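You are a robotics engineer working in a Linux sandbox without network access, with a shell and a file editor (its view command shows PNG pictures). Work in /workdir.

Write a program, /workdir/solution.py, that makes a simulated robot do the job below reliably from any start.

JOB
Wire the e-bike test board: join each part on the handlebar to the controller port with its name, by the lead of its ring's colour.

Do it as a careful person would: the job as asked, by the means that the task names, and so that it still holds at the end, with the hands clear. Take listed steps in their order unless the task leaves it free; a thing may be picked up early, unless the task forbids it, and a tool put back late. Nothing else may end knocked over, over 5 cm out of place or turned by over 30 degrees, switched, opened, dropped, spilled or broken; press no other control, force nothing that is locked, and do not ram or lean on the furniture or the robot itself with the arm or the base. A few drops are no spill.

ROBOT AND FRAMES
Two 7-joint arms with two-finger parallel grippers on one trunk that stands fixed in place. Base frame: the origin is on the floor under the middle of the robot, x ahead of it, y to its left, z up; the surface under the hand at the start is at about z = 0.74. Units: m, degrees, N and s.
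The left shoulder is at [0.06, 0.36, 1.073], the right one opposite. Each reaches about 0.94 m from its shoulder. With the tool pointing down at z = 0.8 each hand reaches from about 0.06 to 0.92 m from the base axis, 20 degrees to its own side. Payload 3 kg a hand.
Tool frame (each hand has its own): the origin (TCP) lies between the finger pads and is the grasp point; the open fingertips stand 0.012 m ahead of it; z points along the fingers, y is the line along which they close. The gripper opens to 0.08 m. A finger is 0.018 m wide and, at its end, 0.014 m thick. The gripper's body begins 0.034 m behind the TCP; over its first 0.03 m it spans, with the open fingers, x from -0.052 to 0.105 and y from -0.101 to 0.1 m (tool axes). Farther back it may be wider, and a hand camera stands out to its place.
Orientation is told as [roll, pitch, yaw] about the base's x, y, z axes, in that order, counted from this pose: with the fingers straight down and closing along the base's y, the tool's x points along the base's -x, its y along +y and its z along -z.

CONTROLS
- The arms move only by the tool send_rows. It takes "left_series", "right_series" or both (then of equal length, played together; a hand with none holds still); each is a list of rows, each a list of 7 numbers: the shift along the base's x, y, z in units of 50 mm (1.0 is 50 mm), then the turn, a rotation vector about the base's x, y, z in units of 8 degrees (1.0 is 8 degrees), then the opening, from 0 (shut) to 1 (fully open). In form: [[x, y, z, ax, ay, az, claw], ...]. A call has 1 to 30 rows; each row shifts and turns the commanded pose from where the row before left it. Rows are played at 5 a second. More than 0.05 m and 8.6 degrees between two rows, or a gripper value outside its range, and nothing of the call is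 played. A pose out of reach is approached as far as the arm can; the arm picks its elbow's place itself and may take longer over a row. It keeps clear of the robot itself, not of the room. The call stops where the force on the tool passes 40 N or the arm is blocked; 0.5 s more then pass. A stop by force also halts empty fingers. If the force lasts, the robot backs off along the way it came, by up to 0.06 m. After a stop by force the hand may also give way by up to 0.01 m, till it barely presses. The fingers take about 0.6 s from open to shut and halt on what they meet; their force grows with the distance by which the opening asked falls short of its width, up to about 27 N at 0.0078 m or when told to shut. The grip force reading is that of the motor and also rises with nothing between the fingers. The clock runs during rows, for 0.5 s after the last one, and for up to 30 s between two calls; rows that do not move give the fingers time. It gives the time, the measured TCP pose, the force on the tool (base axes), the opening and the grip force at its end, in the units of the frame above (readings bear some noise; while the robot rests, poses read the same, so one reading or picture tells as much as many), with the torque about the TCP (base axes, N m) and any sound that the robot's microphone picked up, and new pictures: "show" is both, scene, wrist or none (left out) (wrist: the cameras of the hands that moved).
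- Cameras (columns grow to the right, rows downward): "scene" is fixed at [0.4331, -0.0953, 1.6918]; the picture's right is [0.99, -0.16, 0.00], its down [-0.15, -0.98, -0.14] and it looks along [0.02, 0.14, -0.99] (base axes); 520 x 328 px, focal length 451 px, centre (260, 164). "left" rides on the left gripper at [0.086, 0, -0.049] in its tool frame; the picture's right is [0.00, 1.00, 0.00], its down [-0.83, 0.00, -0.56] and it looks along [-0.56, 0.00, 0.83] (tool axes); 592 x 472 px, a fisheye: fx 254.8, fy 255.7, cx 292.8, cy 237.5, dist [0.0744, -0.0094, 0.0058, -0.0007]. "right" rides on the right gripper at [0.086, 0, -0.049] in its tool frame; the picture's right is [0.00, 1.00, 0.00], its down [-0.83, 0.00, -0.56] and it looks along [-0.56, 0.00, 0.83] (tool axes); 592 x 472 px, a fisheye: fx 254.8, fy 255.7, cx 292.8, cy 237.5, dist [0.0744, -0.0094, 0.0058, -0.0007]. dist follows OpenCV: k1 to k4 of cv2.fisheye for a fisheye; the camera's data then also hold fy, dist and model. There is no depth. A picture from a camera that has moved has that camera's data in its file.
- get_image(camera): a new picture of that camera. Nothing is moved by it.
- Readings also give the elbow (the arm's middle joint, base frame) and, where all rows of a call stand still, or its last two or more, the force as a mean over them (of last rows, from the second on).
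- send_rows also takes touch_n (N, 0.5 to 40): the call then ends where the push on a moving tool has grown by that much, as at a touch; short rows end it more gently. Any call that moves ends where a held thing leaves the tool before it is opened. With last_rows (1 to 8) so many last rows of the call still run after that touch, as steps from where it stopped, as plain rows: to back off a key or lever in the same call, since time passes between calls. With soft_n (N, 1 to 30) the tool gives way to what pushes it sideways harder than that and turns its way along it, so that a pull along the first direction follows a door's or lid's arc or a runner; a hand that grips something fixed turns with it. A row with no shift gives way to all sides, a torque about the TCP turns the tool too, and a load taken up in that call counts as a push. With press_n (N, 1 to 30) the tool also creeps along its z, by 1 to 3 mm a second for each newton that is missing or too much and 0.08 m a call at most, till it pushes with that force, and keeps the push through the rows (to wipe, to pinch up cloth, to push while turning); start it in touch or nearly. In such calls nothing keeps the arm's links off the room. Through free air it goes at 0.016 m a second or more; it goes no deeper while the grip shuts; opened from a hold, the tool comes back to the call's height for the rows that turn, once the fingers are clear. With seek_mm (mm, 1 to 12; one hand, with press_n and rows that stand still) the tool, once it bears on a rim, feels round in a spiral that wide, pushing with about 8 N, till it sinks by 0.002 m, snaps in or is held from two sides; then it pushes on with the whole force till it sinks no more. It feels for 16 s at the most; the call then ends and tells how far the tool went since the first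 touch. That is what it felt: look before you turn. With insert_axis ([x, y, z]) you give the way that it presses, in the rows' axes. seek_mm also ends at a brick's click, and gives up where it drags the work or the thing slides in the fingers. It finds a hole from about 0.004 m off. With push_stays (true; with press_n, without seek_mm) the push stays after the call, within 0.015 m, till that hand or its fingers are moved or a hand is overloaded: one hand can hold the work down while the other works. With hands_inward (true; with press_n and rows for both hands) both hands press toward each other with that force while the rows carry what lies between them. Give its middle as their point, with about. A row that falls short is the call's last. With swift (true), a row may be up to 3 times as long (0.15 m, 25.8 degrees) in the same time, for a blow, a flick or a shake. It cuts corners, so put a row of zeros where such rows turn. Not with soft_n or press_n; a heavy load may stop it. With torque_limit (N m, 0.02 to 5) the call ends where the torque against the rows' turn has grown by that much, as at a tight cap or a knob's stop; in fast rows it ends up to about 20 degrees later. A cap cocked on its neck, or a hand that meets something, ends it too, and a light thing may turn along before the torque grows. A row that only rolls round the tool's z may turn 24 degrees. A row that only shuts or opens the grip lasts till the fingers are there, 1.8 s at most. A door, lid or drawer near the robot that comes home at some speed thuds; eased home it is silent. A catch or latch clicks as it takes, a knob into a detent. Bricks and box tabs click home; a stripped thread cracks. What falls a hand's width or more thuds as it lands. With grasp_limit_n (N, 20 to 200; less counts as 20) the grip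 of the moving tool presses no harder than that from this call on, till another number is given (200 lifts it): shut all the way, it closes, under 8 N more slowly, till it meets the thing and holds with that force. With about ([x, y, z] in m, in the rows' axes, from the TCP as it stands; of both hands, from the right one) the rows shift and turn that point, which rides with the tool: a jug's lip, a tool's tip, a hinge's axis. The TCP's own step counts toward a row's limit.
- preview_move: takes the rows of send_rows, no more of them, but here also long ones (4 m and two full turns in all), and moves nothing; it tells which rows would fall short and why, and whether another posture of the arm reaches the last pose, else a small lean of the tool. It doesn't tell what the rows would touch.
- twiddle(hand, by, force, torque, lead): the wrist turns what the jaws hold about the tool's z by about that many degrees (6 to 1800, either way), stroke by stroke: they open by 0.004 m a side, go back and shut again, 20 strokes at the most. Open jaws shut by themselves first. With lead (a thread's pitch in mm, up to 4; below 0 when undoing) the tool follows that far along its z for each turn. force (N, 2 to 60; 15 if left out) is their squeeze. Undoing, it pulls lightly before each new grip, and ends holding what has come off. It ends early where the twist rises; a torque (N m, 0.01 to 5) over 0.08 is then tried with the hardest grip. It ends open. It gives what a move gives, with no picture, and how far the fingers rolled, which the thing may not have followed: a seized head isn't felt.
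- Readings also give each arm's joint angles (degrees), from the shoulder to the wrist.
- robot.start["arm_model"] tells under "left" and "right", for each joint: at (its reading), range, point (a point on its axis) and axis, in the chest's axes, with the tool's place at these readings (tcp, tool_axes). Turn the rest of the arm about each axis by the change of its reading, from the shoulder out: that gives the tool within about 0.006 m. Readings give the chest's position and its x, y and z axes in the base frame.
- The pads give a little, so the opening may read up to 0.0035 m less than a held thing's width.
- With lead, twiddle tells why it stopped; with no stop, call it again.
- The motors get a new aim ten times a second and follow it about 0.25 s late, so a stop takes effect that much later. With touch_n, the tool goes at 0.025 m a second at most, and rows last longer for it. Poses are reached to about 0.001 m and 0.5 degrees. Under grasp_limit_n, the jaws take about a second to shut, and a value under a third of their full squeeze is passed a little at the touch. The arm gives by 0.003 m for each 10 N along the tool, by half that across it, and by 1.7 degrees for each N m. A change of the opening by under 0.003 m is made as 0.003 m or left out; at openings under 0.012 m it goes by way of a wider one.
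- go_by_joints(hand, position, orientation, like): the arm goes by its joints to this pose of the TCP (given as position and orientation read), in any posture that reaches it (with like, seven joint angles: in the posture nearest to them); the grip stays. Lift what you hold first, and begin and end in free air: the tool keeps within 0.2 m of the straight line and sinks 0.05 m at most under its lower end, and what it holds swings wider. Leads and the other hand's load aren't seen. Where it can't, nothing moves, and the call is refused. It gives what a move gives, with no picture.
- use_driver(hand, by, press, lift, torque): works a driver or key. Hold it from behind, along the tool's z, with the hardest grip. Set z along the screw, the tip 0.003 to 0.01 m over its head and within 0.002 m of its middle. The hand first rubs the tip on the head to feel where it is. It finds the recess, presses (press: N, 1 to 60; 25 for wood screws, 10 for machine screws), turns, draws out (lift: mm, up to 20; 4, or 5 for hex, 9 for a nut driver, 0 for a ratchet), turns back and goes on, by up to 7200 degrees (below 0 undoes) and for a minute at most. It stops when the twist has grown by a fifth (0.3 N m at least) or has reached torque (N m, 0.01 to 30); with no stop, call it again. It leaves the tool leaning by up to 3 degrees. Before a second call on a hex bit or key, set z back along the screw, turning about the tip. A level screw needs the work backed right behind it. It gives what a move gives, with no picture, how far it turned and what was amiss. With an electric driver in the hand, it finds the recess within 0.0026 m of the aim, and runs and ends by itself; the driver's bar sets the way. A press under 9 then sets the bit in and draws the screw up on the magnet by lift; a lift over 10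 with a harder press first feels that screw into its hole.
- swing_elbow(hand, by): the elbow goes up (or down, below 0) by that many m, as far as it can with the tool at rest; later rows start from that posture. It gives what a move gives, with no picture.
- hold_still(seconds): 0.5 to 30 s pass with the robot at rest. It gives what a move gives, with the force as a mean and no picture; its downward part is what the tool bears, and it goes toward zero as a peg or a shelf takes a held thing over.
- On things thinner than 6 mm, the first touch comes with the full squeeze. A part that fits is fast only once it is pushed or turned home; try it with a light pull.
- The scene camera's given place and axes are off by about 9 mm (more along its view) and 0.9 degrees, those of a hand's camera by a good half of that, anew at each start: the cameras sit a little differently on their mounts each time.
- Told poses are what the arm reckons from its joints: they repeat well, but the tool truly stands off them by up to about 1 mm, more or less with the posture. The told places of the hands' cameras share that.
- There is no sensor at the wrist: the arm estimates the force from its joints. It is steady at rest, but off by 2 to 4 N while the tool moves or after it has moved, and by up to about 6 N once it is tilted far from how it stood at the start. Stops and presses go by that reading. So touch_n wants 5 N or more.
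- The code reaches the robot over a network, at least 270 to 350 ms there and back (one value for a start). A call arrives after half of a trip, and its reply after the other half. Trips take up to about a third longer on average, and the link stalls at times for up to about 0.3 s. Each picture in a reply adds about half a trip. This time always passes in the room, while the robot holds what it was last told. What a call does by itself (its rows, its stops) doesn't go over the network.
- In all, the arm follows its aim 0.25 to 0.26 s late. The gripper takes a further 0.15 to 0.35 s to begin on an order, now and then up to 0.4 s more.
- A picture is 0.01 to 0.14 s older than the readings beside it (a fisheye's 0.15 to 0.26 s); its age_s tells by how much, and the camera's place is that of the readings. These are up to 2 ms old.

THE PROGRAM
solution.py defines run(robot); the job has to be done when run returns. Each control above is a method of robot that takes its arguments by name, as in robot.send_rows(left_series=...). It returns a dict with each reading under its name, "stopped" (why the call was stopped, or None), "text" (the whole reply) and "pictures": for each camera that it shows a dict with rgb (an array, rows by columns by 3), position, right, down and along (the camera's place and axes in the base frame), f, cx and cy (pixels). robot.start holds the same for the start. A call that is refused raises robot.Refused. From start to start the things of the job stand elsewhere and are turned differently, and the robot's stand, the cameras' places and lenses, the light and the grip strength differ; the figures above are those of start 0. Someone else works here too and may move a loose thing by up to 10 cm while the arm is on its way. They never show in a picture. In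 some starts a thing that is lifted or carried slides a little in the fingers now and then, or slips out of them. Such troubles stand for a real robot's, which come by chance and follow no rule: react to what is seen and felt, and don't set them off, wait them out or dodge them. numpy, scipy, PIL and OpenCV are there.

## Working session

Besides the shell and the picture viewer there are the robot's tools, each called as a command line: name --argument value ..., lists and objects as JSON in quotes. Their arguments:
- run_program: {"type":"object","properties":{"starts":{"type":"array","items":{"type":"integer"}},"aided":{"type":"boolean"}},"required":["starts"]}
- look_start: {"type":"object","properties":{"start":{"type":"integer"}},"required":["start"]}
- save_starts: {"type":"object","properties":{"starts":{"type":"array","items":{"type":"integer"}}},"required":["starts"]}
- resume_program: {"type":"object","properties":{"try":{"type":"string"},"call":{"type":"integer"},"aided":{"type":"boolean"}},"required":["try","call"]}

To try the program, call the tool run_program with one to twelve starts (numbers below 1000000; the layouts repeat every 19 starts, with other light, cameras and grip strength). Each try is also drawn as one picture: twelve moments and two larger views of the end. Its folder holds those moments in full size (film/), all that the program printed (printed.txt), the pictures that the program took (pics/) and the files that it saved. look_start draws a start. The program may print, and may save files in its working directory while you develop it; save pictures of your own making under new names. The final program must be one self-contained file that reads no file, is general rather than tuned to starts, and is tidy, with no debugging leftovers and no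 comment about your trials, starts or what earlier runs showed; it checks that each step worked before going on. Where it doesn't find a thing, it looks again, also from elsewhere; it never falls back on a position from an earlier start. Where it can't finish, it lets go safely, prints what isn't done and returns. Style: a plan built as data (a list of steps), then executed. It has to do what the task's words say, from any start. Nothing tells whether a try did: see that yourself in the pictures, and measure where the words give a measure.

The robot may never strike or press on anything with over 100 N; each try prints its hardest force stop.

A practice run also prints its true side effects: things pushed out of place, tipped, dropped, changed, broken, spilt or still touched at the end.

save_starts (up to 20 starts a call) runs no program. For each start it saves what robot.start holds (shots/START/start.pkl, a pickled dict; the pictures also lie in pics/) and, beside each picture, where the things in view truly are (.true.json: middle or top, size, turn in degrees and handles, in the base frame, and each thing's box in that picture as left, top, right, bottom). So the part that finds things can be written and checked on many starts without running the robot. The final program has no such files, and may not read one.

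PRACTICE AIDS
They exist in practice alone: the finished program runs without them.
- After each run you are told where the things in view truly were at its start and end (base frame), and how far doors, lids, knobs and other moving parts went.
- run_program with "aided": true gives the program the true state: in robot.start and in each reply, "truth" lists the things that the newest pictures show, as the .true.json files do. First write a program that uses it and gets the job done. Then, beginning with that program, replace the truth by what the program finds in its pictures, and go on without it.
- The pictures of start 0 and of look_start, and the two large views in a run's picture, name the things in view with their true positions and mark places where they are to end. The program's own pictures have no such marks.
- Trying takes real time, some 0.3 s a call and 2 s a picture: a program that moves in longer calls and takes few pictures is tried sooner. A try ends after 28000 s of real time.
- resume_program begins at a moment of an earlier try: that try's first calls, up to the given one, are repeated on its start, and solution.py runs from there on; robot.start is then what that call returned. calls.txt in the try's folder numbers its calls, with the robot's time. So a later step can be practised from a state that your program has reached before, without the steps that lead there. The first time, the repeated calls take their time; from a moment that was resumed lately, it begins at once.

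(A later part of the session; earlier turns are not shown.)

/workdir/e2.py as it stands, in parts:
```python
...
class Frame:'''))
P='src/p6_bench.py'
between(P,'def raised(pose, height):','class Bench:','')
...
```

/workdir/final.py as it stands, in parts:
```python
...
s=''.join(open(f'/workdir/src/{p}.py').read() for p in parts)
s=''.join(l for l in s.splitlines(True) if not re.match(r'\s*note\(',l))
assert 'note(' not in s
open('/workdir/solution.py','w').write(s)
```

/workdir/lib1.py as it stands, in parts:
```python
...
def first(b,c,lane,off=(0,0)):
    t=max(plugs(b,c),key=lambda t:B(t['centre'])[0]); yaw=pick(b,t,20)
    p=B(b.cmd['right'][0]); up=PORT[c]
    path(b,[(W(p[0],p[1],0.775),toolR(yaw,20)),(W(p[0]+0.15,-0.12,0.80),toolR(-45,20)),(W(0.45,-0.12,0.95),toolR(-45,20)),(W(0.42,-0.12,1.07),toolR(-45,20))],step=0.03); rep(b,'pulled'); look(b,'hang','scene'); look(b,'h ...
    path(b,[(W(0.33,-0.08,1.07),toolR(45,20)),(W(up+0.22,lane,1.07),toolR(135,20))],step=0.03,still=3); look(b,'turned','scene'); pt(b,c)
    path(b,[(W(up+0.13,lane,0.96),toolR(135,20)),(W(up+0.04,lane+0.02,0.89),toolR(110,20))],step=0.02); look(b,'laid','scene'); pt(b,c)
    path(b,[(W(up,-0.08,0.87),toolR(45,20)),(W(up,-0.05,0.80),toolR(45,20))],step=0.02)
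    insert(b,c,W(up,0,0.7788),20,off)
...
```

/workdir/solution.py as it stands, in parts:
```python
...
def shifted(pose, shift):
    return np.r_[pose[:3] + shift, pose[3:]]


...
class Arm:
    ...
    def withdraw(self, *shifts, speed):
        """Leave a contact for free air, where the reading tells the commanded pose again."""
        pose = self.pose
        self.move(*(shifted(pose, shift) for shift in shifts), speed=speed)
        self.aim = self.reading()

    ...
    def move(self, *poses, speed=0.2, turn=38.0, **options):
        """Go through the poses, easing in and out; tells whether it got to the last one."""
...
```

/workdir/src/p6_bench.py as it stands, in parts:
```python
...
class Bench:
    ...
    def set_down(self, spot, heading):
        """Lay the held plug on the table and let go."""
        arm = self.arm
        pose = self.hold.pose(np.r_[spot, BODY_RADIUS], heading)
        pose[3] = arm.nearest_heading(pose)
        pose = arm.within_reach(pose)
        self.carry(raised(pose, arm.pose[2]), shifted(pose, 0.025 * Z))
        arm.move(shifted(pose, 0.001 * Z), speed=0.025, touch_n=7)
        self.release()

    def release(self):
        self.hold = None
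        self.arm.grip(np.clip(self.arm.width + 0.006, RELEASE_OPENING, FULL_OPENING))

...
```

```bash
cd /workdir && cp src_bak7/p6_bench.py src/p6_bench.py && python - <<'E'
p='src/p6_bench.py'; s=open(p).read()
old='''        """Lay the held plug on the table and let go."""
'''
new='''        """Lay the held plug on the table and let go; fingers that came down on something are eased off it first."""
'''
assert old in s; s=s.replace(old,new)
old='''        arm.move(shifted(pose, 0.001 * Z), speed=0.025, touch_n=7)
        self.release()
'''
new='''        arm.move(shifted(pose, 0.001 * Z), speed=0.025, touch_n=7)
        if arm.reply["stopped"]:
            arm.withdraw(0.002 * Z, speed=0.025)
        self.release()
'''
assert old in s; s=s.replace(old,new); open(p,'w').write(s)
E
cat final.py; python final.py; awk 'length>120' solution.py; wc solution.py; grep -n -i "note\|truth\|pickle\|open(\|trial\|start [0-9]\|debug" solution.py; python -c "import ast;ast.parse(open('solution.py').read())"; cat src/p2_board.py | sed -n 40,200p; cat src/p3_read.py
```

```text
import re
parts='p1_base p2_board p3_read p4_leads p5_grasp p6_bench'.split()
s=''.join(open(f'/workdir/src/{p}.py').read() for p in parts)
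s=''.join(l for l in s.splitlines(True) if not re.match(r'\s*note\(',l))
assert 'note(' not in s
open('/workdir/solution.py','w').write(s)
 1468  8278 71243 solution.py
    if is_ring:
        image, model = np.ptp(patch, axis=2), ramp(abs(radius - 0.0095), 0.0035, 0.0005)
    else:
        image, model = patch.mean(2), ramp(radius, 0.0018, 0.0044)
    scores = cv2.matchTemplate(image, model.astype(np.float32), cv2.TM_CCOEFF_NORMED)
    _, best, _, (column, row) = cv2.minMaxLoc(scores)
    if best < 0.75 or not (0 < row < len(scores) - 1 and 0 < column < len(scores) - 1):
        return None
    peaks = (column, scores[row, column - 1:column + 2]), (row, scores[row - 1:row + 2, column])
    shift = [(at - len(scores) // 2 + 0.5 * (a - c) / min(a - 2 * b + c, -1e-9)) * step for at, (a, b, c) in peaks]
    return view.project(MARKS[index] + shift[0] * U + shift[1] * Z)


def calibrate(pictures, frame, mount, marks, reach):
    """Fit the board's frame and the hand camera's mount to the marks seen. Also gives the number that agree."""
    sightings = []
    for picture in pictures:
        view = View(picture, frame, mount)
        seen = {index: find_mark(view, index, reach) for index in marks}
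        seen = {index: pixel for index, pixel in seen.items() if pixel is not None}
        if seen:
            sightings.append((picture, MARKS[list(seen)], np.array(list(seen.values()))))
    if not sightings:
        return frame, mount, 0

    def misses(x):
        board = Frame(x[:3], math.degrees(x[3]))
        return np.vstack([View(picture, board, x[4:]).project(points) - pixels
                          for picture, points, pixels in sightings])

    def residuals(x):
        return np.r_[misses(x).ravel(), x[4:7] / 0.02, x[7:] / 0.03]

    x = np.r_[frame.origin, math.radians(frame.yaw), mount]
    for loss in ("soft_l1", "cauchy"):
        x = optimize.least_squares(residuals, x, loss=loss, f_scale=0.5, x_scale=0.01).x
    agreeing = int((np.linalg.norm(misses(x), axis=1) < 1.0).sum())
    return Frame(x[:3], math.degrees(x[3])), x[4:], agreeing


def lock_on(picture, rough):
    """The frame and the mount from one picture, tried from guesses ever farther from the rough frame, or None."""
    for u, n in sorted(itertools.product(span(0.04, 0.04), span(0.06, 0.02)), key=np.linalg.norm):
        guess = Frame(rough.to_base((u, n, 0.0)), rough.yaw)
        frame, mount, agreeing = calibrate([picture], guess, np.zeros(6), range(len(PORTS), len(MARKS)), 0.035)
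        if agreeing >= 3:
            frame, mount, agreeing = calibrate([picture], frame, mount, range(len(MARKS)), 0.008)
            if agreeing >= 7:
                return frame, mount
    return None


def inked_stretch(profile, gap):
    """The slice of a profile that holds its strongest run of ink; gaps shorter than `gap` are bridged."""
    inked = profile > 0.5 * (np.percentile(profile, 75) + profile.min())
    runs, count = ndimage.label(ndimage.binary_closing(np.pad(inked, gap), np.ones(gap))[gap:-gap])
    if not count:
        return slice(None)
    return ndimage.find_objects(runs)[np.argmax(ndimage.sum(profile, runs, range(1, count + 1)))][0]


def word_image(view, centre, half_width, half_height, ink_sign):
    """The word on an upright face, cut to its ink and scaled to a fixed size, and its width over its height."""
    step = 0.00025
    grey = view.sample(plane(centre, U, -Z, span(half_width, step), span(half_height, step))).mean(2)
    ink = ndimage.white_tophat(ink_sign * grey, size=(round(1.4 * half_height / step), round(half_height / step)))
    ink = ink[inked_stretch(ink.std(1), 2)]
    ink = ink[:, inked_stretch(np.sqrt((ink ** 2).mean(0)), 20)]
    word = cv2.resize(ink.astype(np.float32), (96, 16), interpolation=cv2.INTER_AREA)
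    return cv2.GaussianBlur(word, (0, 0), 1.5), ink.shape[1] / ink.shape[0]


def match_names(views):
    """For each part the index of the port that bears the same word, and how clearly this beats any swap."""
    parts = [[word_image(view, ring + 0.0185 * Z, 0.0275, 0.007, 1) for view in views] for ring in RINGS]
    ports = [[word_image(view, port + 0.018 * Z, 0.0195, 0.0055, -1) for view in views] for port in PORTS]

    def likeness(part, port):
        shape = cv2.matchTemplate(part[0][1:-1, 2:-2], port[0], cv2.TM_CCOEFF_NORMED).max()
        return shape - 0.5 * abs(math.log(part[1] / port[1]))

    table = np.array([[max(likeness(a, b) for a in part for b in port) for port in ports] for part in parts])
    order = optimize.linear_sum_assignment(-table)[1]
    chosen = table[:, order]
    gain = chosen.diagonal()[:, None] + chosen.diagonal() - chosen - chosen.T
    return order, gain[~np.eye(len(order), dtype=bool)].min()


class Palette:
    """Tells the leads' colours, which are those of the rings, from wood, grey and black."""
    HUES = {"red": 0, "orange": 25, "yellow": 50, "green": 130, "blue": 220, "purple": 290}

    def __init__(self, views):
        def median(points):
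            return np.median(np.vstack([view.sample(points).reshape(-1, 3) for view in views]), 0)

        self.white = median(plane(0.026 * Z, U, Z, span(0.09, 0.002), span(0.006, 0.002)))
        self.wood = median(plane(-0.06 * N, U, N, span(0.12, 0.003), span(0.04, 0.003)))
        circle = 0.0095 * np.array([[math.cos(a), 0.0, math.sin(a)] for a in np.arange(0, 6.28, 0.2)])
        rings = np.array([median((ring + circle)[None]) for ring in RINGS])
        self.tints = self.tint(rings)
        hues = cv2.cvtColor((rings / self.white).astype(np.float32)[None], cv2.COLOR_RGB2HSV)[0, :, 0]
        self.names = [min(self.HUES, key=lambda name: abs(wrap(self.HUES[name] - hue))) for hue in hues]
        self.glare_covers = self.glare_table(rings)

    def glare_table(self, rings):
        """For clipped colours, how much of the pixel each lead likely covers; drawn up from all kinds of light."""
        random, count = np.random.default_rng(0), 300000

        def lit(colours, brightest):
            light = random.triangular(0.3, 0.6 * brightest, brightest, (count, 1))
            return light * colours + random.triangular(-0.2, 0.0, 0.6, (count, 1)) * self.white

        leads, cover = random.integers(len(rings), size=count), random.uniform(-2, 3, (count, 1)).clip(0, 1)
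        ground = np.where(random.random((count, 1)) < 0.8, lit(self.wood, 1.6), lit(self.white, 3.0))
        rgb = (cover * lit(rings[leads], 2.1) + (1 - cover) * ground) * random.normal(1.0, 0.05, (count, 3))
        cells = rgb.clip(0, 255).astype(int).T // 8
        table = np.zeros((32, 32, 32, len(rings) + 1), np.float32)
        np.add.at(table, (*cells, leads), cover[:, 0])
        np.add.at(table, (*cells, -1), 1.0)
        table = ndimage.gaussian_filter(table, (0.7, 0.7, 0.7, 0), mode="nearest")
        return table[..., :-1] / (table[..., -1:] + 0.01)

    def mend_glare(self, rgb, covers):
        """Sort clipped pixels anew. Where their colour would fit several leads, the pixels round them decide."""
        clipped = rgb.max(2) > 240
        likely = self.glare_covers[tuple(rgb[clipped].astype(int).T // 8)]
        amount = np.maximum(ramp(likely.sum(1), 0.2, 0.7), covers[clipped].sum(1))
        covers[clipped] = likely
        around = cv2.GaussianBlur(covers ** 2, (0, 0), 6)[clipped]
        leads = (around * (likely >= 0.01 * likely.max(1, keepdims=True))).argmax(1)
        covers[clipped] = amount[:, None] * np.eye(len(self.tints))[leads]

    def tint(self, rgb):
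        """Chromaticity, with that of the wood at zero; very dark pixels tend there too."""
        balanced = (rgb + 0.02 * self.wood) / self.white
        wood = self.wood / self.white
        return (balanced / balanced.sum(-1, keepdims=True) - wood / wood.sum()).astype(np.float32)

    def chroma(self, rgb, lead):
        """How much of a lead's colour is in some pixels; grey, black and glaring white have none."""
        amount = (rgb / self.white) @ unit(self.tints[lead] - self.tint(self.white))
        return amount.clip(0) * ramp(rgb.min(-1), 210, 170)

    def classify(self, rgb):
        """For each lead an image of how much of each pixel it covers, and one of how black the pixel is."""
        smooth = cv2.GaussianBlur(rgb.astype(np.float32), (0, 0), 0.6)
        tint, grey = self.tint(smooth), self.tint(self.white)
        bases = np.clip(self.tints @ grey / (grey @ grey), 0, 1)[:, None] * grey
        nearness = tint @ unit(self.tints).T
        closest = nearness.argmax(2)
        brightness = smooth.max(2) / self.wood.max()
        lit, gloss = ramp(smooth.max(2), 14, 30), np.clip(brightness / 1.1, 1.0, 1.5)
        covers = np.zeros_like(nearness)
        for lead, (pure, base) in enumerate(zip(self.tints, bases)):
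            share = (tint - base) @ (pure - base) / ((pure - base) @ (pure - base))
            covers[..., lead] = ramp(share * gloss, 0.2, 0.7) * (closest == lead) * lit
        self.mend_glare(smooth, covers)
        return cv2.split(covers), ramp(brightness, 0.75, 0.35).astype(np.float32)
```

```bash
cd /workdir && cat src/p4_leads.py
```

```text
# ------------------------------------------------------------------------------------------------ leads

BODY_HALF, BODY_RADIUS, BOOT_LENGTH, PIN_LENGTH = 0.014, 0.0065, 0.010, 0.010


def box_corners(low, high):
    return np.array([[x, y, z] for x in (low[0], high[0]) for y in (low[1], high[1]) for z in (low[2], high[2])])


def finger_boxes(width):
    """The pads and the fingers behind them, as (low, high) corners in the tool frame."""
    inner = width / 2
    right = [((-0.009, inner, -0.012), (0.009, inner + 0.014, 0.012)),
             ((-0.010, inner + 0.004, -0.022), (0.010, inner + 0.021, -0.012)),
             ((-0.011, inner + 0.008, -0.036), (0.011, inner + 0.027, -0.022))]
    return right + [((low[0], -high[1], low[2]), (high[0], -low[1], high[2])) for low, high in right]


class Look(View):
    """A hand camera's view with its pixels sorted: the leads' colours, black, and what the hand itself hides."""

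    def __init__(self, picture, frame, mount, palette, tcp, axes, width):
        super().__init__(picture, frame, mount)
        self.covers, self.black = palette.classify(self.rgb)
        self.coloured = np.sum(self.covers, 0)
        hidden = (ndimage.maximum_filter(self.rgb.max(2), 9) < 14).astype(np.uint8)
        palm = [((-0.03, y, -0.07), (0.03, y + 0.02, -0.033)) for y in np.arange(-0.11, 0.1, 0.02)]
        for box in finger_boxes(width) + palm:
            outline = cv2.convexHull(self.project(tcp + box_corners(*box) @ axes.T).round().astype(np.int32))
            cv2.fillConvexPoly(hidden, outline, 1)
        self.hidden = hidden.astype(bool)


@dataclass
class Plug:
    lead: int
    centre: np.ndarray
    heading: float
    pitch: float = 0.0
    score: float = 0.0

    @property
    def axis(self):
        return direction(self.heading, self.pitch)

    def section(self, *rings):
        """Points on circles round the axis, each given as (distance ahead of the centre, radius)."""
        side = direction(self.heading + 90)
        angles = np.arange(12)[:, None] * (math.pi / 6)
        circle = np.cos(angles) * side + np.sin(angles) * np.cross(self.axis, side)
        return np.vstack([self.centre + ahead * self.axis + radius * circle for ahead, radius in rings])

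    def body(self):
        return self.section((-BODY_HALF, BODY_RADIUS + 0.0003), (BODY_HALF, BODY_RADIUS + 0.0003))

    def boot(self):
        return self.section((-BODY_HALF, 0.005), (-BODY_HALF - BOOT_LENGTH, 0.003))

    def surface(self, cable=0.0):
        """Points all over the pin, the body, the boot and a length of cable."""
        profile = [(-0.024 - cable, 0.0025), (-0.024, 0.003), (-0.0141, 0.005), (-0.014, BODY_RADIUS),
                   (0.014, BODY_RADIUS), (0.0141, 0.0027), (0.024, 0.0027)]
        places = np.arange(profile[0][0], 0.0241, 0.002)
        return self.section(*zip(places, np.interp(places, *zip(*profile))))

    def cable(self):
        return self.section((-BODY_HALF - BOOT_LENGTH, 0.0026), (-BODY_HALF - BOOT_LENGTH - 0.016, 0.0055))


def outline_distance(corners, pixels):
    """How far pixels lie outside (above zero) the convex outline of some corners."""
    hull = cv2.convexHull(corners.astype(np.float32), returnPoints=False)[:, 0]
    edges = corners[np.roll(hull, -1)] - corners[hull]
    normals = np.c_[edges[:, 1], -edges[:, 0]] / np.maximum(np.linalg.norm(edges, axis=1), 1e-9)[:, None]
    return (normals @ pixels.T - (normals * corners[hull]).sum(1)[:, None]).max(0)


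class Patch:
    """The pixels of one look round a plug, for comparing them with its silhouette."""

    def __init__(self, look, plug, margin):
        self.look = look
        self.scale = look.focal[0] / np.linalg.norm(plug.centre - look.position)
        reach = BODY_HALF + BOOT_LENGTH
        corners = look.project(plug.section((-reach, BODY_RADIUS), (reach, BODY_RADIUS)))
        low = np.maximum(corners.min(0) - margin * self.scale, 0).astype(int)
        high = np.minimum(corners.max(0) + margin * self.scale, look.black.shape[::-1]).astype(int)
        stride = max(1, round(self.scale * 0.0006))
        pixels = np.mgrid[low[0]:max(low[0], high[0]):stride, low[1]:max(low[1], high[1]):stride].reshape(2, -1).T
        pixels = pixels[outline_distance(corners, pixels) < margin * self.scale]
        at = (pixels[:, 1], pixels[:, 0])
        self.pixels, self.cover, self.black = pixels.astype(float), look.covers[plug.lead][at], look.black[at]
        self.weight = (1 - look.coloured[at] + self.cover) * np.maximum(~look.hidden[at], self.cover)
        self.softness = 0.45 + 0.00015 * self.scale
        self.unit = stride / (self.scale * 0.001)

    def silhouettes(self, plug):
        """How much of each pixel the body, the boot and the first bit of cable cover."""
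        outlines = (self.look.project(part) for part in (plug.body(), plug.boot(), plug.cable()))
        body, boot, cable = (0.5 - 0.5 * np.tanh(outline_distance(outline, self.pixels) / (2 * self.softness))
                             for outline in outlines)
        if plug.axis @ (plug.centre - BODY_HALF * plug.axis - self.look.position) > 0:
            return body * (1 - boot) * (1 - cable), boot * (1 - cable), cable
        return body, boot * (1 - body), cable * (1 - boot) * (1 - body)

    def residuals(self, plug):
        body, boot, cable = self.silhouettes(plug)
        colour = body + cable * self.cover - self.cover
        return (np.stack([colour, 0.8 * boot * (1 - self.black)]) * self.weight * math.sqrt(self.unit)).ravel()

    def evidence(self, plug):
        """Sums of (agreement, area) for the body being coloured, its surroundings not, and the boot being black."""
        body, boot, cable = self.silhouettes(plug)
        near = abs(outline_distance(self.look.project(plug.body()), self.pixels) / self.scale - 0.004) < 0.0018
        areas = np.stack([body > 0.7, near & (boot + cable < 0.15), boot > 0.6]) * self.weight * self.unit ** 2
        return np.c_[(areas * [self.cover, 1 - self.cover, self.black]).sum(1), areas.sum(1)]


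def fit_plug(looks, start, spread=(0.01, 0.01, 0.01, 30.0, 15.0), margin=0.006):
    """Refine a plug's pose on its silhouettes.

    `spread` tells how far the pose may plausibly be from `start`: along the plug, sideways, up, in heading and pitch.
    """
    patches = [patch for patch in (Patch(look, start, margin) for look in looks) if len(patch.pixels) > 30]
    if not patches:
        return Plug(start.lead, start.centre, start.heading, start.pitch)
    side = direction(start.heading + 90)
    basis = np.array([start.axis, side, np.cross(start.axis, side)])
    steps = np.array([0.001, 0.001, 0.001, 3.0, 3.0])

    def posed(x):
        x = x * steps
        return Plug(start.lead, start.centre + x[:3] @ basis, start.heading + x[3], start.pitch + x[4])

    def residuals(x):
        return np.concatenate([patch.residuals(posed(x)) for patch in patches] + [1.5 * x * steps / spread])

    x, now, damping = np.zeros(5), residuals(np.zeros(5)), 1.0
    for _ in range(14):
        slope = np.stack([(residuals(x + 0.15 * nudge) - now) / 0.15 for nudge in np.eye(5)], 1)
        change = -np.linalg.solve(slope.T @ slope + damping * np.eye(5), slope.T @ now)
        tries = [(residuals(x + stride * change), stride) for stride in (1.0, 2.5)]
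        after, stride = min(tries, key=lambda t: t[0] @ t[0])
        if after @ after < now @ now:
            x, now = x + stride * change, after
        else:
            damping *= 8
        if np.abs(change).max() < 0.03:
            break
    plug = posed(x)
    plug.score = plug_score(patches, plug)
    return plug


def plug_score(patches, plug):
    """Near 1 where the pictures show a plug in this pose; low for a bare cable."""
    agreement, area = sum(patch.evidence(plug) for patch in patches).T
    body, around, _ = agreement / (area + 5.0)
    return body + around - 1 - 0.5 * (area[2] - agreement[2]) / (area[2] + 5.0)


def carve(looks, lead_count):
    """For each lead the points that all looks agree to be of its colour, and how thick it appears there."""
    step = 0.003
    voxels = np.mgrid[-0.33:0.5:step, -0.29:0.048:step, 0.002:0.125:step].reshape(3, -1).T.astype(np.float32)
    possible = np.full(len(voxels), 2 ** lead_count - 1, np.uint8)
    sightings = []
    for look in looks:
        masks = [(cover > 0.5).astype(np.uint8) for cover in look.covers]
        seen = sum(cv2.dilate(mask, np.ones((3, 3))) << lead for lead, mask in enumerate(masks))
        allowed = np.where(look.hidden | (look.coloured > 0.5), 255, seen).astype(np.uint8)
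        pixels = look.project(voxels).round().astype(np.int32) + 1
        at = (pixels[:, 1].clip(0, seen.shape[0] + 1), pixels[:, 0].clip(0, seen.shape[1] + 1))
        possible &= np.pad(allowed, 1, constant_values=255)[at]
        keep = possible > 0
        voxels, possible = voxels[keep], possible[keep]
        sightings.append((look, masks, np.pad(seen, 1)))
    clouds = []
    for lead in range(lead_count):
        points = voxels[possible >> lead & 1 > 0]
        votes, radii = np.zeros(len(points)), np.zeros(len(points))
        for look, masks, seen in sightings:
            pixels = look.project(points).round().astype(np.int32) + 1
            at = (pixels[:, 1].clip(0, seen.shape[0] - 1), pixels[:, 0].clip(0, seen.shape[1] - 1))
            votes += seen[at] >> lead & 1
            depth = np.pad(cv2.distanceTransform(masks[lead], cv2.DIST_L2, 5), 1)[at]
            radii += depth * np.linalg.norm(points - look.position, axis=1) / look.focal[0]
        sure = votes >= np.where((points[:, 2] > 0.016) & (radii < 0.0045 * votes), len(looks), len(looks) - 1)
        sure &= (points[:, 1] < 0.02) | (points[:, 2] < RINGS[0, 2] - 0.014)
        clouds.append((points[sure].astype(float), radii[sure] / votes[sure]))
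    return clouds


def on_table(looks, plug):
    """A plug that seems to lie about flat, or to reach into the table, is fitted again as lying on it."""
    underside = plug.body()[:, 2].min()
    if underside > 0.0025 or (underside > -0.0015 and abs(plug.pitch) > 6):
        return plug
    flat = fit_plug(looks, Plug(plug.lead, np.r_[plug.centre[:2], BODY_RADIUS], plug.heading),
                    spread=(0.01, 0.01, 0.0002, 30.0, 0.5))
    return Plug(flat.lead, np.r_[flat.centre[:2], BODY_RADIUS], flat.heading, 0.0, flat.score)


def find_plugs(looks, lead, points, radii, wanted):
    """Up to `wanted` plugs of a lead, found by fitting the thickest places of its cloud."""
    plugs, open_ = [], radii > 0.0038
    for _ in range(wanted + 3):
        if len(plugs) == wanted or not open_.any():
            break
        peak = points[np.argmax(radii * open_)]
        lump = open_ & (np.linalg.norm(points - peak, axis=1) < 0.026)
        open_ &= ~lump
        weights = (radii[lump] - 0.0035) ** 2
        centre = np.average(points[lump], 0, weights)
        patches = [Patch(look, Plug(lead, centre, 0.0), 0.02) for look in looks]
        patches = [patch for patch in patches if len(patch.pixels)]
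        guesses = [Plug(lead, centre, heading, pitch) for heading in range(-180, 180, 20)
                   for pitch in ((0,) if centre[2] < 0.022 else (0, -45))]
        guess = max(guesses, key=lambda plug: plug_score(patches, plug))
        fits = [on_table(looks, fit_plug(looks, plug))
                for plug in (guess, Plug(lead, centre, guess.heading + 180, -guess.pitch))]
        plug = on_table(looks, fit_plug(looks, max(fits, key=lambda plug: plug.score)))
        if plug.score > 0.45 and all(np.linalg.norm(plug.centre - other.centre) > 0.012 for other in plugs):
            plug.heading = wrap(plug.heading)
            plugs.append(plug)
    return plugs
```

run_program --starts '[1010,1011,1012,1013,1014,1015,1016,1017,1018,1019]'

```text
start 1010: the program ran to its end; ended at 801 s after 350 calls; force stops 0; side effects: none; picture: runs/069_start1010/film.png
truly, at the start (base frame, m): orange lead middle [0.577, -0.081, 0.743]; orange plug middle [0.448, 0.042, 0.746], turned 46.0 degrees; orange plug middle [0.705, -0.204, 0.746], turned -134.0 degrees; yellow lead middle [0.633, 0.019, 0.743]; yellow plug middle [0.511, 0.149, 0.746], turned 43.0 degrees; yellow plug middle [0.755, -0.11, 0.746], turned -137.0 degrees; green lead middle [0.509, -0.049, 0.743]; green plug middle [0.381, 0.074, 0.746], turned 46.0 degrees; green plug middle [0.637, -0.172, 0.746], turned -134.0 degrees; blue lead middle [0.53, -0.009, 0.743]; blue plug middle [0.406, 0.119, 0.746], turned 44.0 degrees; blue plug middle [0.654, -0.137, 0.746], turned -136.0 degrees; red lead middle [0.68, -0.077, 0.743]; red plug middle [0.586, 0.074, 0.747], turned 34.0 degrees; red plug middle [0.776, -0.228, 0.746], turned -146.0 degrees
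truly, at the end (base frame, m): orange lead middle [0.51, 0.086, 0.8]; orange plug middle [0.536, 0.218, 0.835], turned -45.0 degrees; orange plug middle [0.605, 0.075, 0.78], turned -45.0 degrees; yellow lead middle [0.541, 0.049, 0.8]; yellow plug middle [0.603, 0.15, 0.835], turned -45.0 degrees; yellow plug middle [0.577, 0.103, 0.78], turned -45.0 degrees; green lead middle [0.652, -0.039, 0.796]; green plug middle [0.67, 0.083, 0.835], turned -45.0 degrees; green plug middle [0.69, -0.01, 0.78], turned -45.0 degrees; blue lead middle [0.63, -0.038, 0.786]; blue plug middle [0.737, 0.016, 0.835], turned -45.0 degrees; blue plug middle [0.633, 0.047, 0.78], turned -45.0 degrees; red lead middle [0.676, -0.082, 0.794]; red plug middle [0.805, -0.051, 0.835], turned -45.0 degrees; red plug middle [0.662, 0.018, 0.78], turned -45.0 degrees
All five leads are wired.

start 1011: the program ran to its end; ended at 902 s after 392 calls; force stops 0; side effects: none; picture: runs/069_start1011/film.png
truly, at the start (base frame, m): orange lead middle [0.553, -0.062, 0.743]; orange plug middle [0.428, 0.063, 0.746], turned 45.0 degrees; orange plug middle [0.679, -0.188, 0.746], turned -135.0 degrees; yellow lead middle [0.574, 0.039, 0.744]; yellow plug middle [0.459, 0.162, 0.746], turned 58.0 degrees; yellow plug middle [0.591, -0.121, 0.747], turned 165.0 degrees; green lead middle [0.495, -0.077, 0.743]; green plug middle [0.369, 0.049, 0.746], turned 45.0 degrees; green plug middle [0.621, -0.202, 0.746], turned -135.0 degrees; blue lead middle [0.546, -0.013, 0.743]; blue plug middle [0.42, 0.113, 0.746], turned 45.0 degrees; blue plug middle [0.672, -0.138, 0.746], turned -135.0 degrees; red lead middle [0.654, -0.021, 0.743]; red plug middle [0.541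, 0.116, 0.747], turned 36.0 degrees; red plug middle [0.782, -0.144, 0.746], turned -130.0 degrees
truly, at the end (base frame, m): orange lead middle [0.512, 0.085, 0.802]; orange plug middle [0.536, 0.218, 0.835], turned -45.0 degrees; orange plug middle [0.605, 0.075, 0.78], turned -45.0 degrees; yellow lead middle [0.543, 0.05, 0.796]; yellow plug middle [0.603, 0.15, 0.835], turned -45.0 degrees; yellow plug middle [0.577, 0.103, 0.78], turned -45.0 degrees; green lead middle [0.645, -0.038, 0.796]; green plug middle [0.67, 0.083, 0.835], turned -45.0 degrees; green plug middle [0.69, -0.01, 0.78], turned -45.0 degrees; blue lead middle [0.629, -0.039, 0.786]; blue plug middle [0.737, 0.016, 0.834], turned -44.0 degrees; blue plug middle [0.633, 0.046, 0.779], turned -45.0 degrees; red lead middle [0.685, -0.09, 0.801]; red plug middle [0.804, -0.051, 0.834], turned 135.0 degrees; red plug middle [0.662, 0.018, 0.78], turned 135.0 degrees
Setback with the green lead (plug_in): the plug has shifted too far in the fingers.
Setback with the yellow lead (take): the plug is no longer where it was seen.
Setback with the red lead (take): the plug is no longer where it was seen.
All five leads are wired.

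start 1012: the program ran to its end; ended at 800 s after 363 calls; force stops 0; side effects: none; picture: runs/069_start1012/film.png
truly, at the start (base frame, m): orange lead middle [0.521, -0.075, 0.744]; orange plug middle [0.375, 0.024, 0.746], turned 48.0 degrees; orange plug middle [0.674, -0.165, 0.746], turned -122.0 degrees; yellow lead middle [0.546, 0.006, 0.744]; yellow plug middle [0.397, 0.102, 0.746], turned 68.0 degrees; yellow plug middle [0.679, -0.112, 0.746], turned -133.0 degrees; green lead middle [0.397, -0.021, 0.743]; green plug middle [0.273, 0.106, 0.746], turned 44.0 degrees; green plug middle [0.521, -0.148, 0.746], turned -136.0 degrees; blue lead middle [0.466, -0.012, 0.743]; blue plug middle [0.334, 0.107, 0.747], turned 51.0 degrees; blue plug middle [0.587, -0.142, 0.747], turned -138.0 degrees; red lead middle [0.489, 0.05, 0.743]; red plug middle [0.382, 0.192, 0.746], turned 39.0 degrees; red plug middle [0.597, -0.091, 0.746], turned -143.0 degrees
truly, at the end (base frame, m): orange lead middle [0.404, 0.121, 0.801]; orange plug middle [0.43, 0.253, 0.835], turned -45.0 degrees; orange plug middle [0.499, 0.11, 0.78], turned -45.0 degrees; yellow lead middle [0.433, 0.086, 0.8]; yellow plug middle [0.497, 0.186, 0.835], turned -45.0 degrees; yellow plug middle [0.471, 0.138, 0.78], turned -45.0 degrees; green lead middle [0.546, -0.003, 0.796]; green plug middle [0.564, 0.119, 0.835], turned -45.0 degrees; green plug middle [0.584, 0.025, 0.78], turned -45.0 degrees; blue lead middle [0.525, -0.004, 0.787]; blue plug middle [0.631, 0.051, 0.835], turned -44.0 degrees; blue plug middle [0.527, 0.082, 0.78], turned -45.0 degrees; red lead middle [0.57, -0.047, 0.795]; red plug middle [0.699, -0.016, 0.835], turned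 -44.0 degrees; red plug middle [0.556, 0.054, 0.78], turned -45.0 degrees
All five leads are wired.

start 1013: the program ran to its end; ended at 968 s after 419 calls; force stops 0; side effects: none; picture: runs/069_start1013/film.png
truly, at the start (base frame, m): orange lead middle [0.522, -0.062, 0.745]; orange plug middle [0.487, 0.108, 0.747], turned 4.0 degrees; orange plug middle [0.617, -0.206, 0.746], turned -135.0 degrees; yellow lead middle [0.488, 0.075, 0.743]; yellow plug middle [0.356, 0.195, 0.746], turned 47.0 degrees; yellow plug middle [0.618, -0.045, 0.746], turned -133.0 degrees; green lead middle [0.395, -0.034, 0.743]; green plug middle [0.273, 0.096, 0.746], turned 43.0 degrees; green plug middle [0.517, -0.164, 0.746], turned -137.0 degrees; blue lead middle [0.425, 0.015, 0.743]; blue plug middle [0.29, 0.13, 0.746], turned 49.0 degrees; blue plug middle [0.561, -0.099, 0.746], turned -130.0 degrees; red lead middle [0.5, -0.012, 0.743]; red plug middle [0.375, 0.114, 0.746], turned 45.0 degrees; red plug middle [0.625, -0.138, 0.746], turned -135.0 degrees
truly, at the end (base frame, m): orange lead middle [0.404, 0.121, 0.8]; orange plug middle [0.43, 0.253, 0.835], turned -45.0 degrees; orange plug middle [0.499, 0.11, 0.78], turned -45.0 degrees; yellow lead middle [0.434, 0.085, 0.801]; yellow plug middle [0.497, 0.186, 0.835], turned -45.0 degrees; yellow plug middle [0.471, 0.138, 0.78], turned -45.0 degrees; green lead middle [0.547, -0.003, 0.796]; green plug middle [0.564, 0.119, 0.835], turned -45.0 degrees; green plug middle [0.584, 0.025, 0.78], turned -45.0 degrees; blue lead middle [0.525, -0.004, 0.786]; blue plug middle [0.631, 0.051, 0.835], turned -45.0 degrees; blue plug middle [0.527, 0.082, 0.78], turned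 -45.0 degrees; red lead middle [0.57, -0.047, 0.794]; red plug middle [0.698, -0.016, 0.835], turned -45.0 degrees; red plug middle [0.556, 0.053, 0.78], turned -44.0 degrees
Setback with the orange lead (take): no plug of it lies where the hand can take it.
All five leads are wired.

start 1014: the program ran to its end; ended at 888 s after 394 calls; force stops 0; side effects: none; picture: runs/069_start1014/film.png
truly, at the start (base frame, m): orange lead middle [0.732, -0.111, 0.743]; orange plug middle [0.578, -0.022, 0.746], turned 57.0 degrees; orange plug middle [0.887, -0.197, 0.746], turned -120.0 degrees; yellow lead middle [0.66, 0.032, 0.743]; yellow plug middle [0.538, 0.161, 0.746], turned 44.0 degrees; yellow plug middle [0.784, -0.095, 0.746], turned -135.0 degrees; green lead middle [0.633, -0.108, 0.743]; green plug middle [0.5, 0.011, 0.746], turned 48.0 degrees; green plug middle [0.764, -0.227, 0.746], turned -132.0 degrees; blue lead middle [0.595, -0.017, 0.745]; blue plug middle [0.464, 0.103, 0.746], turned 48.0 degrees; blue plug middle [0.719, -0.144, 0.747], turned -137.0 degrees; red lead middle [0.718, -0.006, 0.743]; red plug middle [0.592, 0.119, 0.746], turned 46.0 degrees; red plug middle [0.843, -0.134, 0.746], turned -135.0 degrees
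truly, at the end (base frame, m): orange lead middle [0.579, 0.087, 0.801]; orange plug middle [0.606, 0.218, 0.835], turned -46.0 degrees; orange plug middle [0.676, 0.075, 0.78], turned -45.0 degrees; yellow lead middle [0.61, 0.05, 0.8]; yellow plug middle [0.674, 0.15, 0.835], turned -45.0 degrees; yellow plug middle [0.648, 0.103, 0.78], turned -45.0 degrees; green lead middle [0.725, -0.038, 0.796]; green plug middle [0.741, 0.083, 0.835], turned -45.0 degrees; green plug middle [0.761, -0.01, 0.78], turned -45.0 degrees; blue lead middle [0.701, -0.039, 0.786]; blue plug middle [0.808, 0.016, 0.835], turned -45.0 degrees; blue plug middle [0.704, 0.046, 0.78], turned -45.0 degrees; red lead middle [0.747, -0.082, 0.795]; red plug middle [0.875, -0.051, 0.835], turned -45.0 degrees; red plug middle [0.732, 0.018, 0.78], turned -45.0 degrees
All five leads are wired.

start 1015: the program ran to its end; ended at 1339 s after 593 calls; force stops 0; side effects: none; picture: runs/069_start1015/film.png
truly, at the start (base frame, m): orange lead middle [0.524, -0.107, 0.743]; orange plug middle [0.396, 0.017, 0.746], turned 46.0 degrees; orange plug middle [0.652, -0.231, 0.746], turned -134.0 degrees; yellow lead middle [0.574, 0.004, 0.743]; yellow plug middle [0.443, 0.123, 0.746], turned 48.0 degrees; yellow plug middle [0.706, -0.116, 0.746], turned -132.0 degrees; green lead middle [0.423, -0.041, 0.743]; green plug middle [0.292, 0.079, 0.746], turned 48.0 degrees; green plug middle [0.554, -0.161, 0.746], turned -132.0 degrees; blue lead middle [0.465, -0.013, 0.743]; blue plug middle [0.342, 0.115, 0.746], turned 44.0 degrees; blue plug middle [0.588, -0.142, 0.746], turned -136.0 degrees; red lead middle [0.539, -0.038, 0.743]; red plug middle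 [0.421, 0.095, 0.746], turned 42.0 degrees; red plug middle [0.657, -0.171, 0.746], turned -138.0 degrees
truly, at the end (base frame, m): orange lead middle [0.444, 0.084, 0.8]; orange plug middle [0.465, 0.218, 0.835], turned -45.0 degrees; orange plug middle [0.534, 0.075, 0.78], turned -45.0 degrees; yellow lead middle [0.472, 0.049, 0.801]; yellow plug middle [0.532, 0.15, 0.835], turned -45.0 degrees; yellow plug middle [0.506, 0.103, 0.78], turned -45.0 degrees; green lead middle [0.583, -0.039, 0.798]; green plug middle [0.619, -0.01, 0.78], turned -45.0 degrees; green plug middle [0.599, 0.083, 0.835], turned -45.0 degrees; blue lead middle [0.561, -0.039, 0.785]; blue plug middle [0.667, 0.016, 0.835], turned -45.0 degrees; blue plug middle [0.563, 0.046, 0.78], turned -45.0 degrees; red lead middle [0.606, -0.081, 0.789]; red plug middle [0.734, -0.051, 0.835], turned -45.0 degrees; red plug middle [0.591, 0.018, 0.78], turned -45.0 degrees
Setback with the yellow lead (take): a finger came down on something.
Setback with the yellow lead (take): a finger came down on something.
Setback with the orange lead (take): a finger came down on something.
Setback with the orange lead (take): a finger came down on something.
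Setback with the orange lead (take): a finger came down on something.
Setback with the orange lead (take): no plug of it lies where the hand can take it.
All five leads are wired.

start 1016: the program ran to its end; ended at 786 s after 350 calls; force stops 0; side effects: none; picture: runs/069_start1016/film.png
truly, at the start (base frame, m): orange lead middle [0.591, -0.058, 0.743]; orange plug middle [0.488, 0.087, 0.747], turned 33.0 degrees; orange plug middle [0.696, -0.201, 0.746], turned -144.0 degrees; yellow lead middle [0.53, 0.035, 0.743]; yellow plug middle [0.41, 0.165, 0.746], turned 42.0 degrees; yellow plug middle [0.651, -0.095, 0.746], turned -137.0 degrees; green lead middle [0.471, -0.098, 0.743]; green plug middle [0.34, 0.022, 0.746], turned 47.0 degrees; green plug middle [0.601, -0.219, 0.746], turned -133.0 degrees; blue lead middle [0.494, -0.044, 0.743]; blue plug middle [0.371, 0.084, 0.746], turned 44.0 degrees; blue plug middle [0.618, -0.172, 0.746], turned -136.0 degrees; red lead middle [0.511, -0.012, 0.743]; red plug middle [0.387, 0.116, 0.746], turned 44.0 degrees; red plug middle [0.635, -0.139, 0.746], turned -136.0 degrees
truly, at the end (base frame, m): orange lead middle [0.441, 0.084, 0.806]; orange plug middle [0.465, 0.217, 0.835], turned -45.0 degrees; orange plug middle [0.534, 0.075, 0.78], turned -45.0 degrees; yellow lead middle [0.473, 0.049, 0.801]; yellow plug middle [0.532, 0.15, 0.835], turned -44.0 degrees; yellow plug middle [0.506, 0.103, 0.78], turned -51.0 degrees; green lead middle [0.585, -0.038, 0.796]; green plug middle [0.599, 0.083, 0.835], turned -45.0 degrees; green plug middle [0.619, -0.01, 0.78], turned -45.0 degrees; blue lead middle [0.56, -0.039, 0.786]; blue plug middle [0.667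, 0.016, 0.835], turned -44.0 degrees; blue plug middle [0.563, 0.047, 0.78], turned -45.0 degrees; red lead middle [0.605, -0.082, 0.795]; red plug middle [0.734, -0.051, 0.835], turned -45.0 degrees; red plug middle [0.591, 0.018, 0.78], turned -45.0 degrees
All five leads are wired.

start 1017: the program ran to its end; ended at 967 s after 418 calls; force stops 0; side effects: none; picture: runs/069_start1017/film.png
truly, at the start (base frame, m): orange lead middle [0.627, -0.129, 0.743]; orange plug middle [0.492, -0.012, 0.747], turned 52.0 degrees; orange plug middle [0.753, -0.254, 0.746], turned -136.0 degrees; yellow lead middle [0.611, 0.036, 0.743]; yellow plug middle [0.48, 0.156, 0.746], turned 48.0 degrees; yellow plug middle [0.743, -0.084, 0.746], turned -132.0 degrees; green lead middle [0.498, -0.048, 0.743]; green plug middle [0.369, 0.074, 0.746], turned 47.0 degrees; green plug middle [0.617, -0.179, 0.746], turned -142.0 degrees; blue lead middle [0.571, -0.09, 0.743]; blue plug middle [0.463, 0.051, 0.747], turned 37.0 degrees; blue plug middle [0.681, -0.23, 0.747], turned -144.0 degrees; red lead middle [0.551, 0.003, 0.743]; red plug middle [0.426, 0.13, 0.746], turned 44.0 degrees; red plug middle [0.676, -0.124, 0.746], turned -136.0 degrees
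truly, at the end (base frame, m): orange lead middle [0.507, 0.087, 0.801]; orange plug middle [0.536, 0.218, 0.835], turned -45.0 degrees; orange plug middle [0.605, 0.075, 0.78], turned -45.0 degrees; yellow lead middle [0.539, 0.051, 0.796]; yellow plug middle [0.603, 0.15, 0.835], turned -45.0 degrees; yellow plug middle [0.577, 0.103, 0.78], turned -45.0 degrees; green lead middle [0.632, -0.034, 0.794]; green plug middle [0.67, 0.083, 0.835], turned -45.0 degrees; green plug middle [0.69, -0.01, 0.78], turned -45.0 degrees; blue lead middle [0.636, -0.039, 0.78]; blue plug middle [0.737, 0.016, 0.835], turned -45.0 degrees; blue plug middle [0.633, 0.046, 0.78], turned -45.0 degrees; red lead middle [0.685, -0.088, 0.798]; red plug middle [0.805, -0.051, 0.835], turned 135.0 degrees; red plug middle [0.662, 0.018, 0.78], turned 135.0 degrees
All five leads are wired.

start 1018: the program ran to its end; ended at 808 s after 372 calls; force stops 0; side effects: none; picture: runs/069_start1018/film.png
truly, at the start (base frame, m): orange lead middle [0.551, -0.101, 0.743]; orange plug middle [0.412, 0.01, 0.746], turned 51.0 degrees; orange plug middle [0.69, -0.212, 0.746], turned -129.0 degrees; yellow lead middle [0.541, 0.04, 0.743]; yellow plug middle [0.417, 0.168, 0.746], turned 44.0 degrees; yellow plug middle [0.664, -0.087, 0.746], turned -136.0 degrees; green lead middle [0.449, -0.073, 0.743]; green plug middle [0.33, 0.059, 0.746], turned 42.0 degrees; green plug middle [0.567, -0.206, 0.746], turned -138.0 degrees; blue lead middle [0.489, -0.032, 0.744]; blue plug middle [0.364, 0.093, 0.746], turned 45.0 degrees; blue plug middle [0.615, -0.158, 0.747], turned -135.0 degrees; red lead middle [0.596, -0.073, 0.743]; red plug middle [0.454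, 0.035, 0.746], turned 53.0 degrees; red plug middle [0.738, -0.18, 0.746], turned -127.0 degrees
truly, at the end (base frame, m): orange lead middle [0.439, 0.086, 0.801]; orange plug middle [0.465, 0.218, 0.835], turned -45.0 degrees; orange plug middle [0.534, 0.075, 0.78], turned -45.0 degrees; yellow lead middle [0.469, 0.05, 0.798]; yellow plug middle [0.532, 0.15, 0.835], turned -45.0 degrees; yellow plug middle [0.506, 0.103, 0.78], turned -45.0 degrees; green lead middle [0.583, -0.038, 0.796]; green plug middle [0.599, 0.083, 0.835], turned -45.0 degrees; green plug middle [0.619, -0.01, 0.78], turned -45.0 degrees; blue lead middle [0.561, -0.039, 0.785]; blue plug middle [0.667, 0.016, 0.835], turned -45.0 degrees; blue plug middle [0.563, 0.046, 0.78], turned -45.0 degrees; red lead middle [0.605, -0.082, 0.793]; red plug middle [0.734, -0.051, 0.835], turned -44.0 degrees; red plug middle [0.591, 0.018, 0.78], turned -45.0 degrees
All five leads are wired.

start 1019: the program ran to its end; ended at 1230 s after 527 calls; force stops 0; side effects: none; picture: runs/069_start1019/film.png
truly, at the start (base frame, m): orange lead middle [0.507, -0.099, 0.743]; orange plug middle [0.377, 0.022, 0.746], turned 47.0 degrees; orange plug middle [0.636, -0.221, 0.746], turned -133.0 degrees; yellow lead middle [0.525, 0.059, 0.746]; yellow plug middle [0.39, 0.173, 0.746], turned 46.0 degrees; yellow plug middle [0.676, -0.033, 0.758], turned -112.0 degrees; green lead middle [0.441, -0.067, 0.743]; green plug middle [0.316, 0.06, 0.746], turned 45.0 degrees; green plug middle [0.566, -0.193, 0.746], turned -135.0 degrees; blue lead middle [0.591, -0.024, 0.746]; blue plug middle [0.486, 0.119, 0.746], turned -149.0 degrees; blue plug middle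 [0.721, -0.144, 0.746], turned 52.0 degrees; red lead middle [0.557, -0.076, 0.743]; red plug middle [0.443, 0.061, 0.746], turned 40.0 degrees; red plug middle [0.672, -0.212, 0.746], turned -140.0 degrees
truly, at the end (base frame, m): orange lead middle [0.436, 0.088, 0.799]; orange plug middle [0.465, 0.218, 0.835], turned -45.0 degrees; orange plug middle [0.534, 0.075, 0.78], turned -45.0 degrees; yellow lead middle [0.469, 0.051, 0.795]; yellow plug middle [0.532, 0.15, 0.835], turned -45.0 degrees; yellow plug middle [0.506, 0.103, 0.78], turned -45.0 degrees; green lead middle [0.562, -0.027, 0.779]; green plug middle [0.599, 0.083, 0.835], turned -45.0 degrees; green plug middle [0.619, -0.01, 0.78], turned -45.0 degrees; blue lead middle [0.557, -0.039, 0.79]; blue plug middle [0.667, 0.016, 0.835], turned -45.0 degrees; blue plug middle [0.563, 0.046, 0.78], turned -45.0 degrees; red lead middle [0.606, -0.084, 0.795]; red plug middle [0.734, -0.051, 0.835], turned -45.0 degrees; red plug middle [0.591, 0.018, 0.78], turned -45.0 degrees
Setback with the yellow lead (take): its plug could not be laid so that the hand can take it squarely.
Setback with the blue lead (take): a finger came down on something.
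Setback with the blue lead (take): a finger came down on something.
Setback with the blue lead (take): a finger came down on something.
All five leads are wired.
```

```bash
cd /workdir && cp solution.py final_069.py && ls runs/069_start1016 runs/069_start1016/film && ls runs/069_start1016/pics | grep png | tail -8 | tr '\n' ' ' && head -5 runs/069_start1015/calls.txt | cut -c1-300 && grep -n "touch_n" runs/069_start1015/calls.txt | cut -c1-260 | head -40
```

```text
runs/069_start1016:
calls.txt
film
film.png
pics
printed.txt
solution.py

runs/069_start1016/film:
00_0s.png
01_23s.png
02_72s.png
03_101s.png
04_136s.png
05_177s.png
06_253s.png
07_320s.png
08_396s.png
09_495s.png
10_683s.png
11_786s.png
323_right.png 325_right.png 328_right.png 330_right.png 337_right.png 392_right.png 394_right.png 396_right.png 1 3.9 s send_rows
2 4.3 s get_image
3 7.8 s send_rows
4 8.2 s get_image
5 10.6 s send_rows
```

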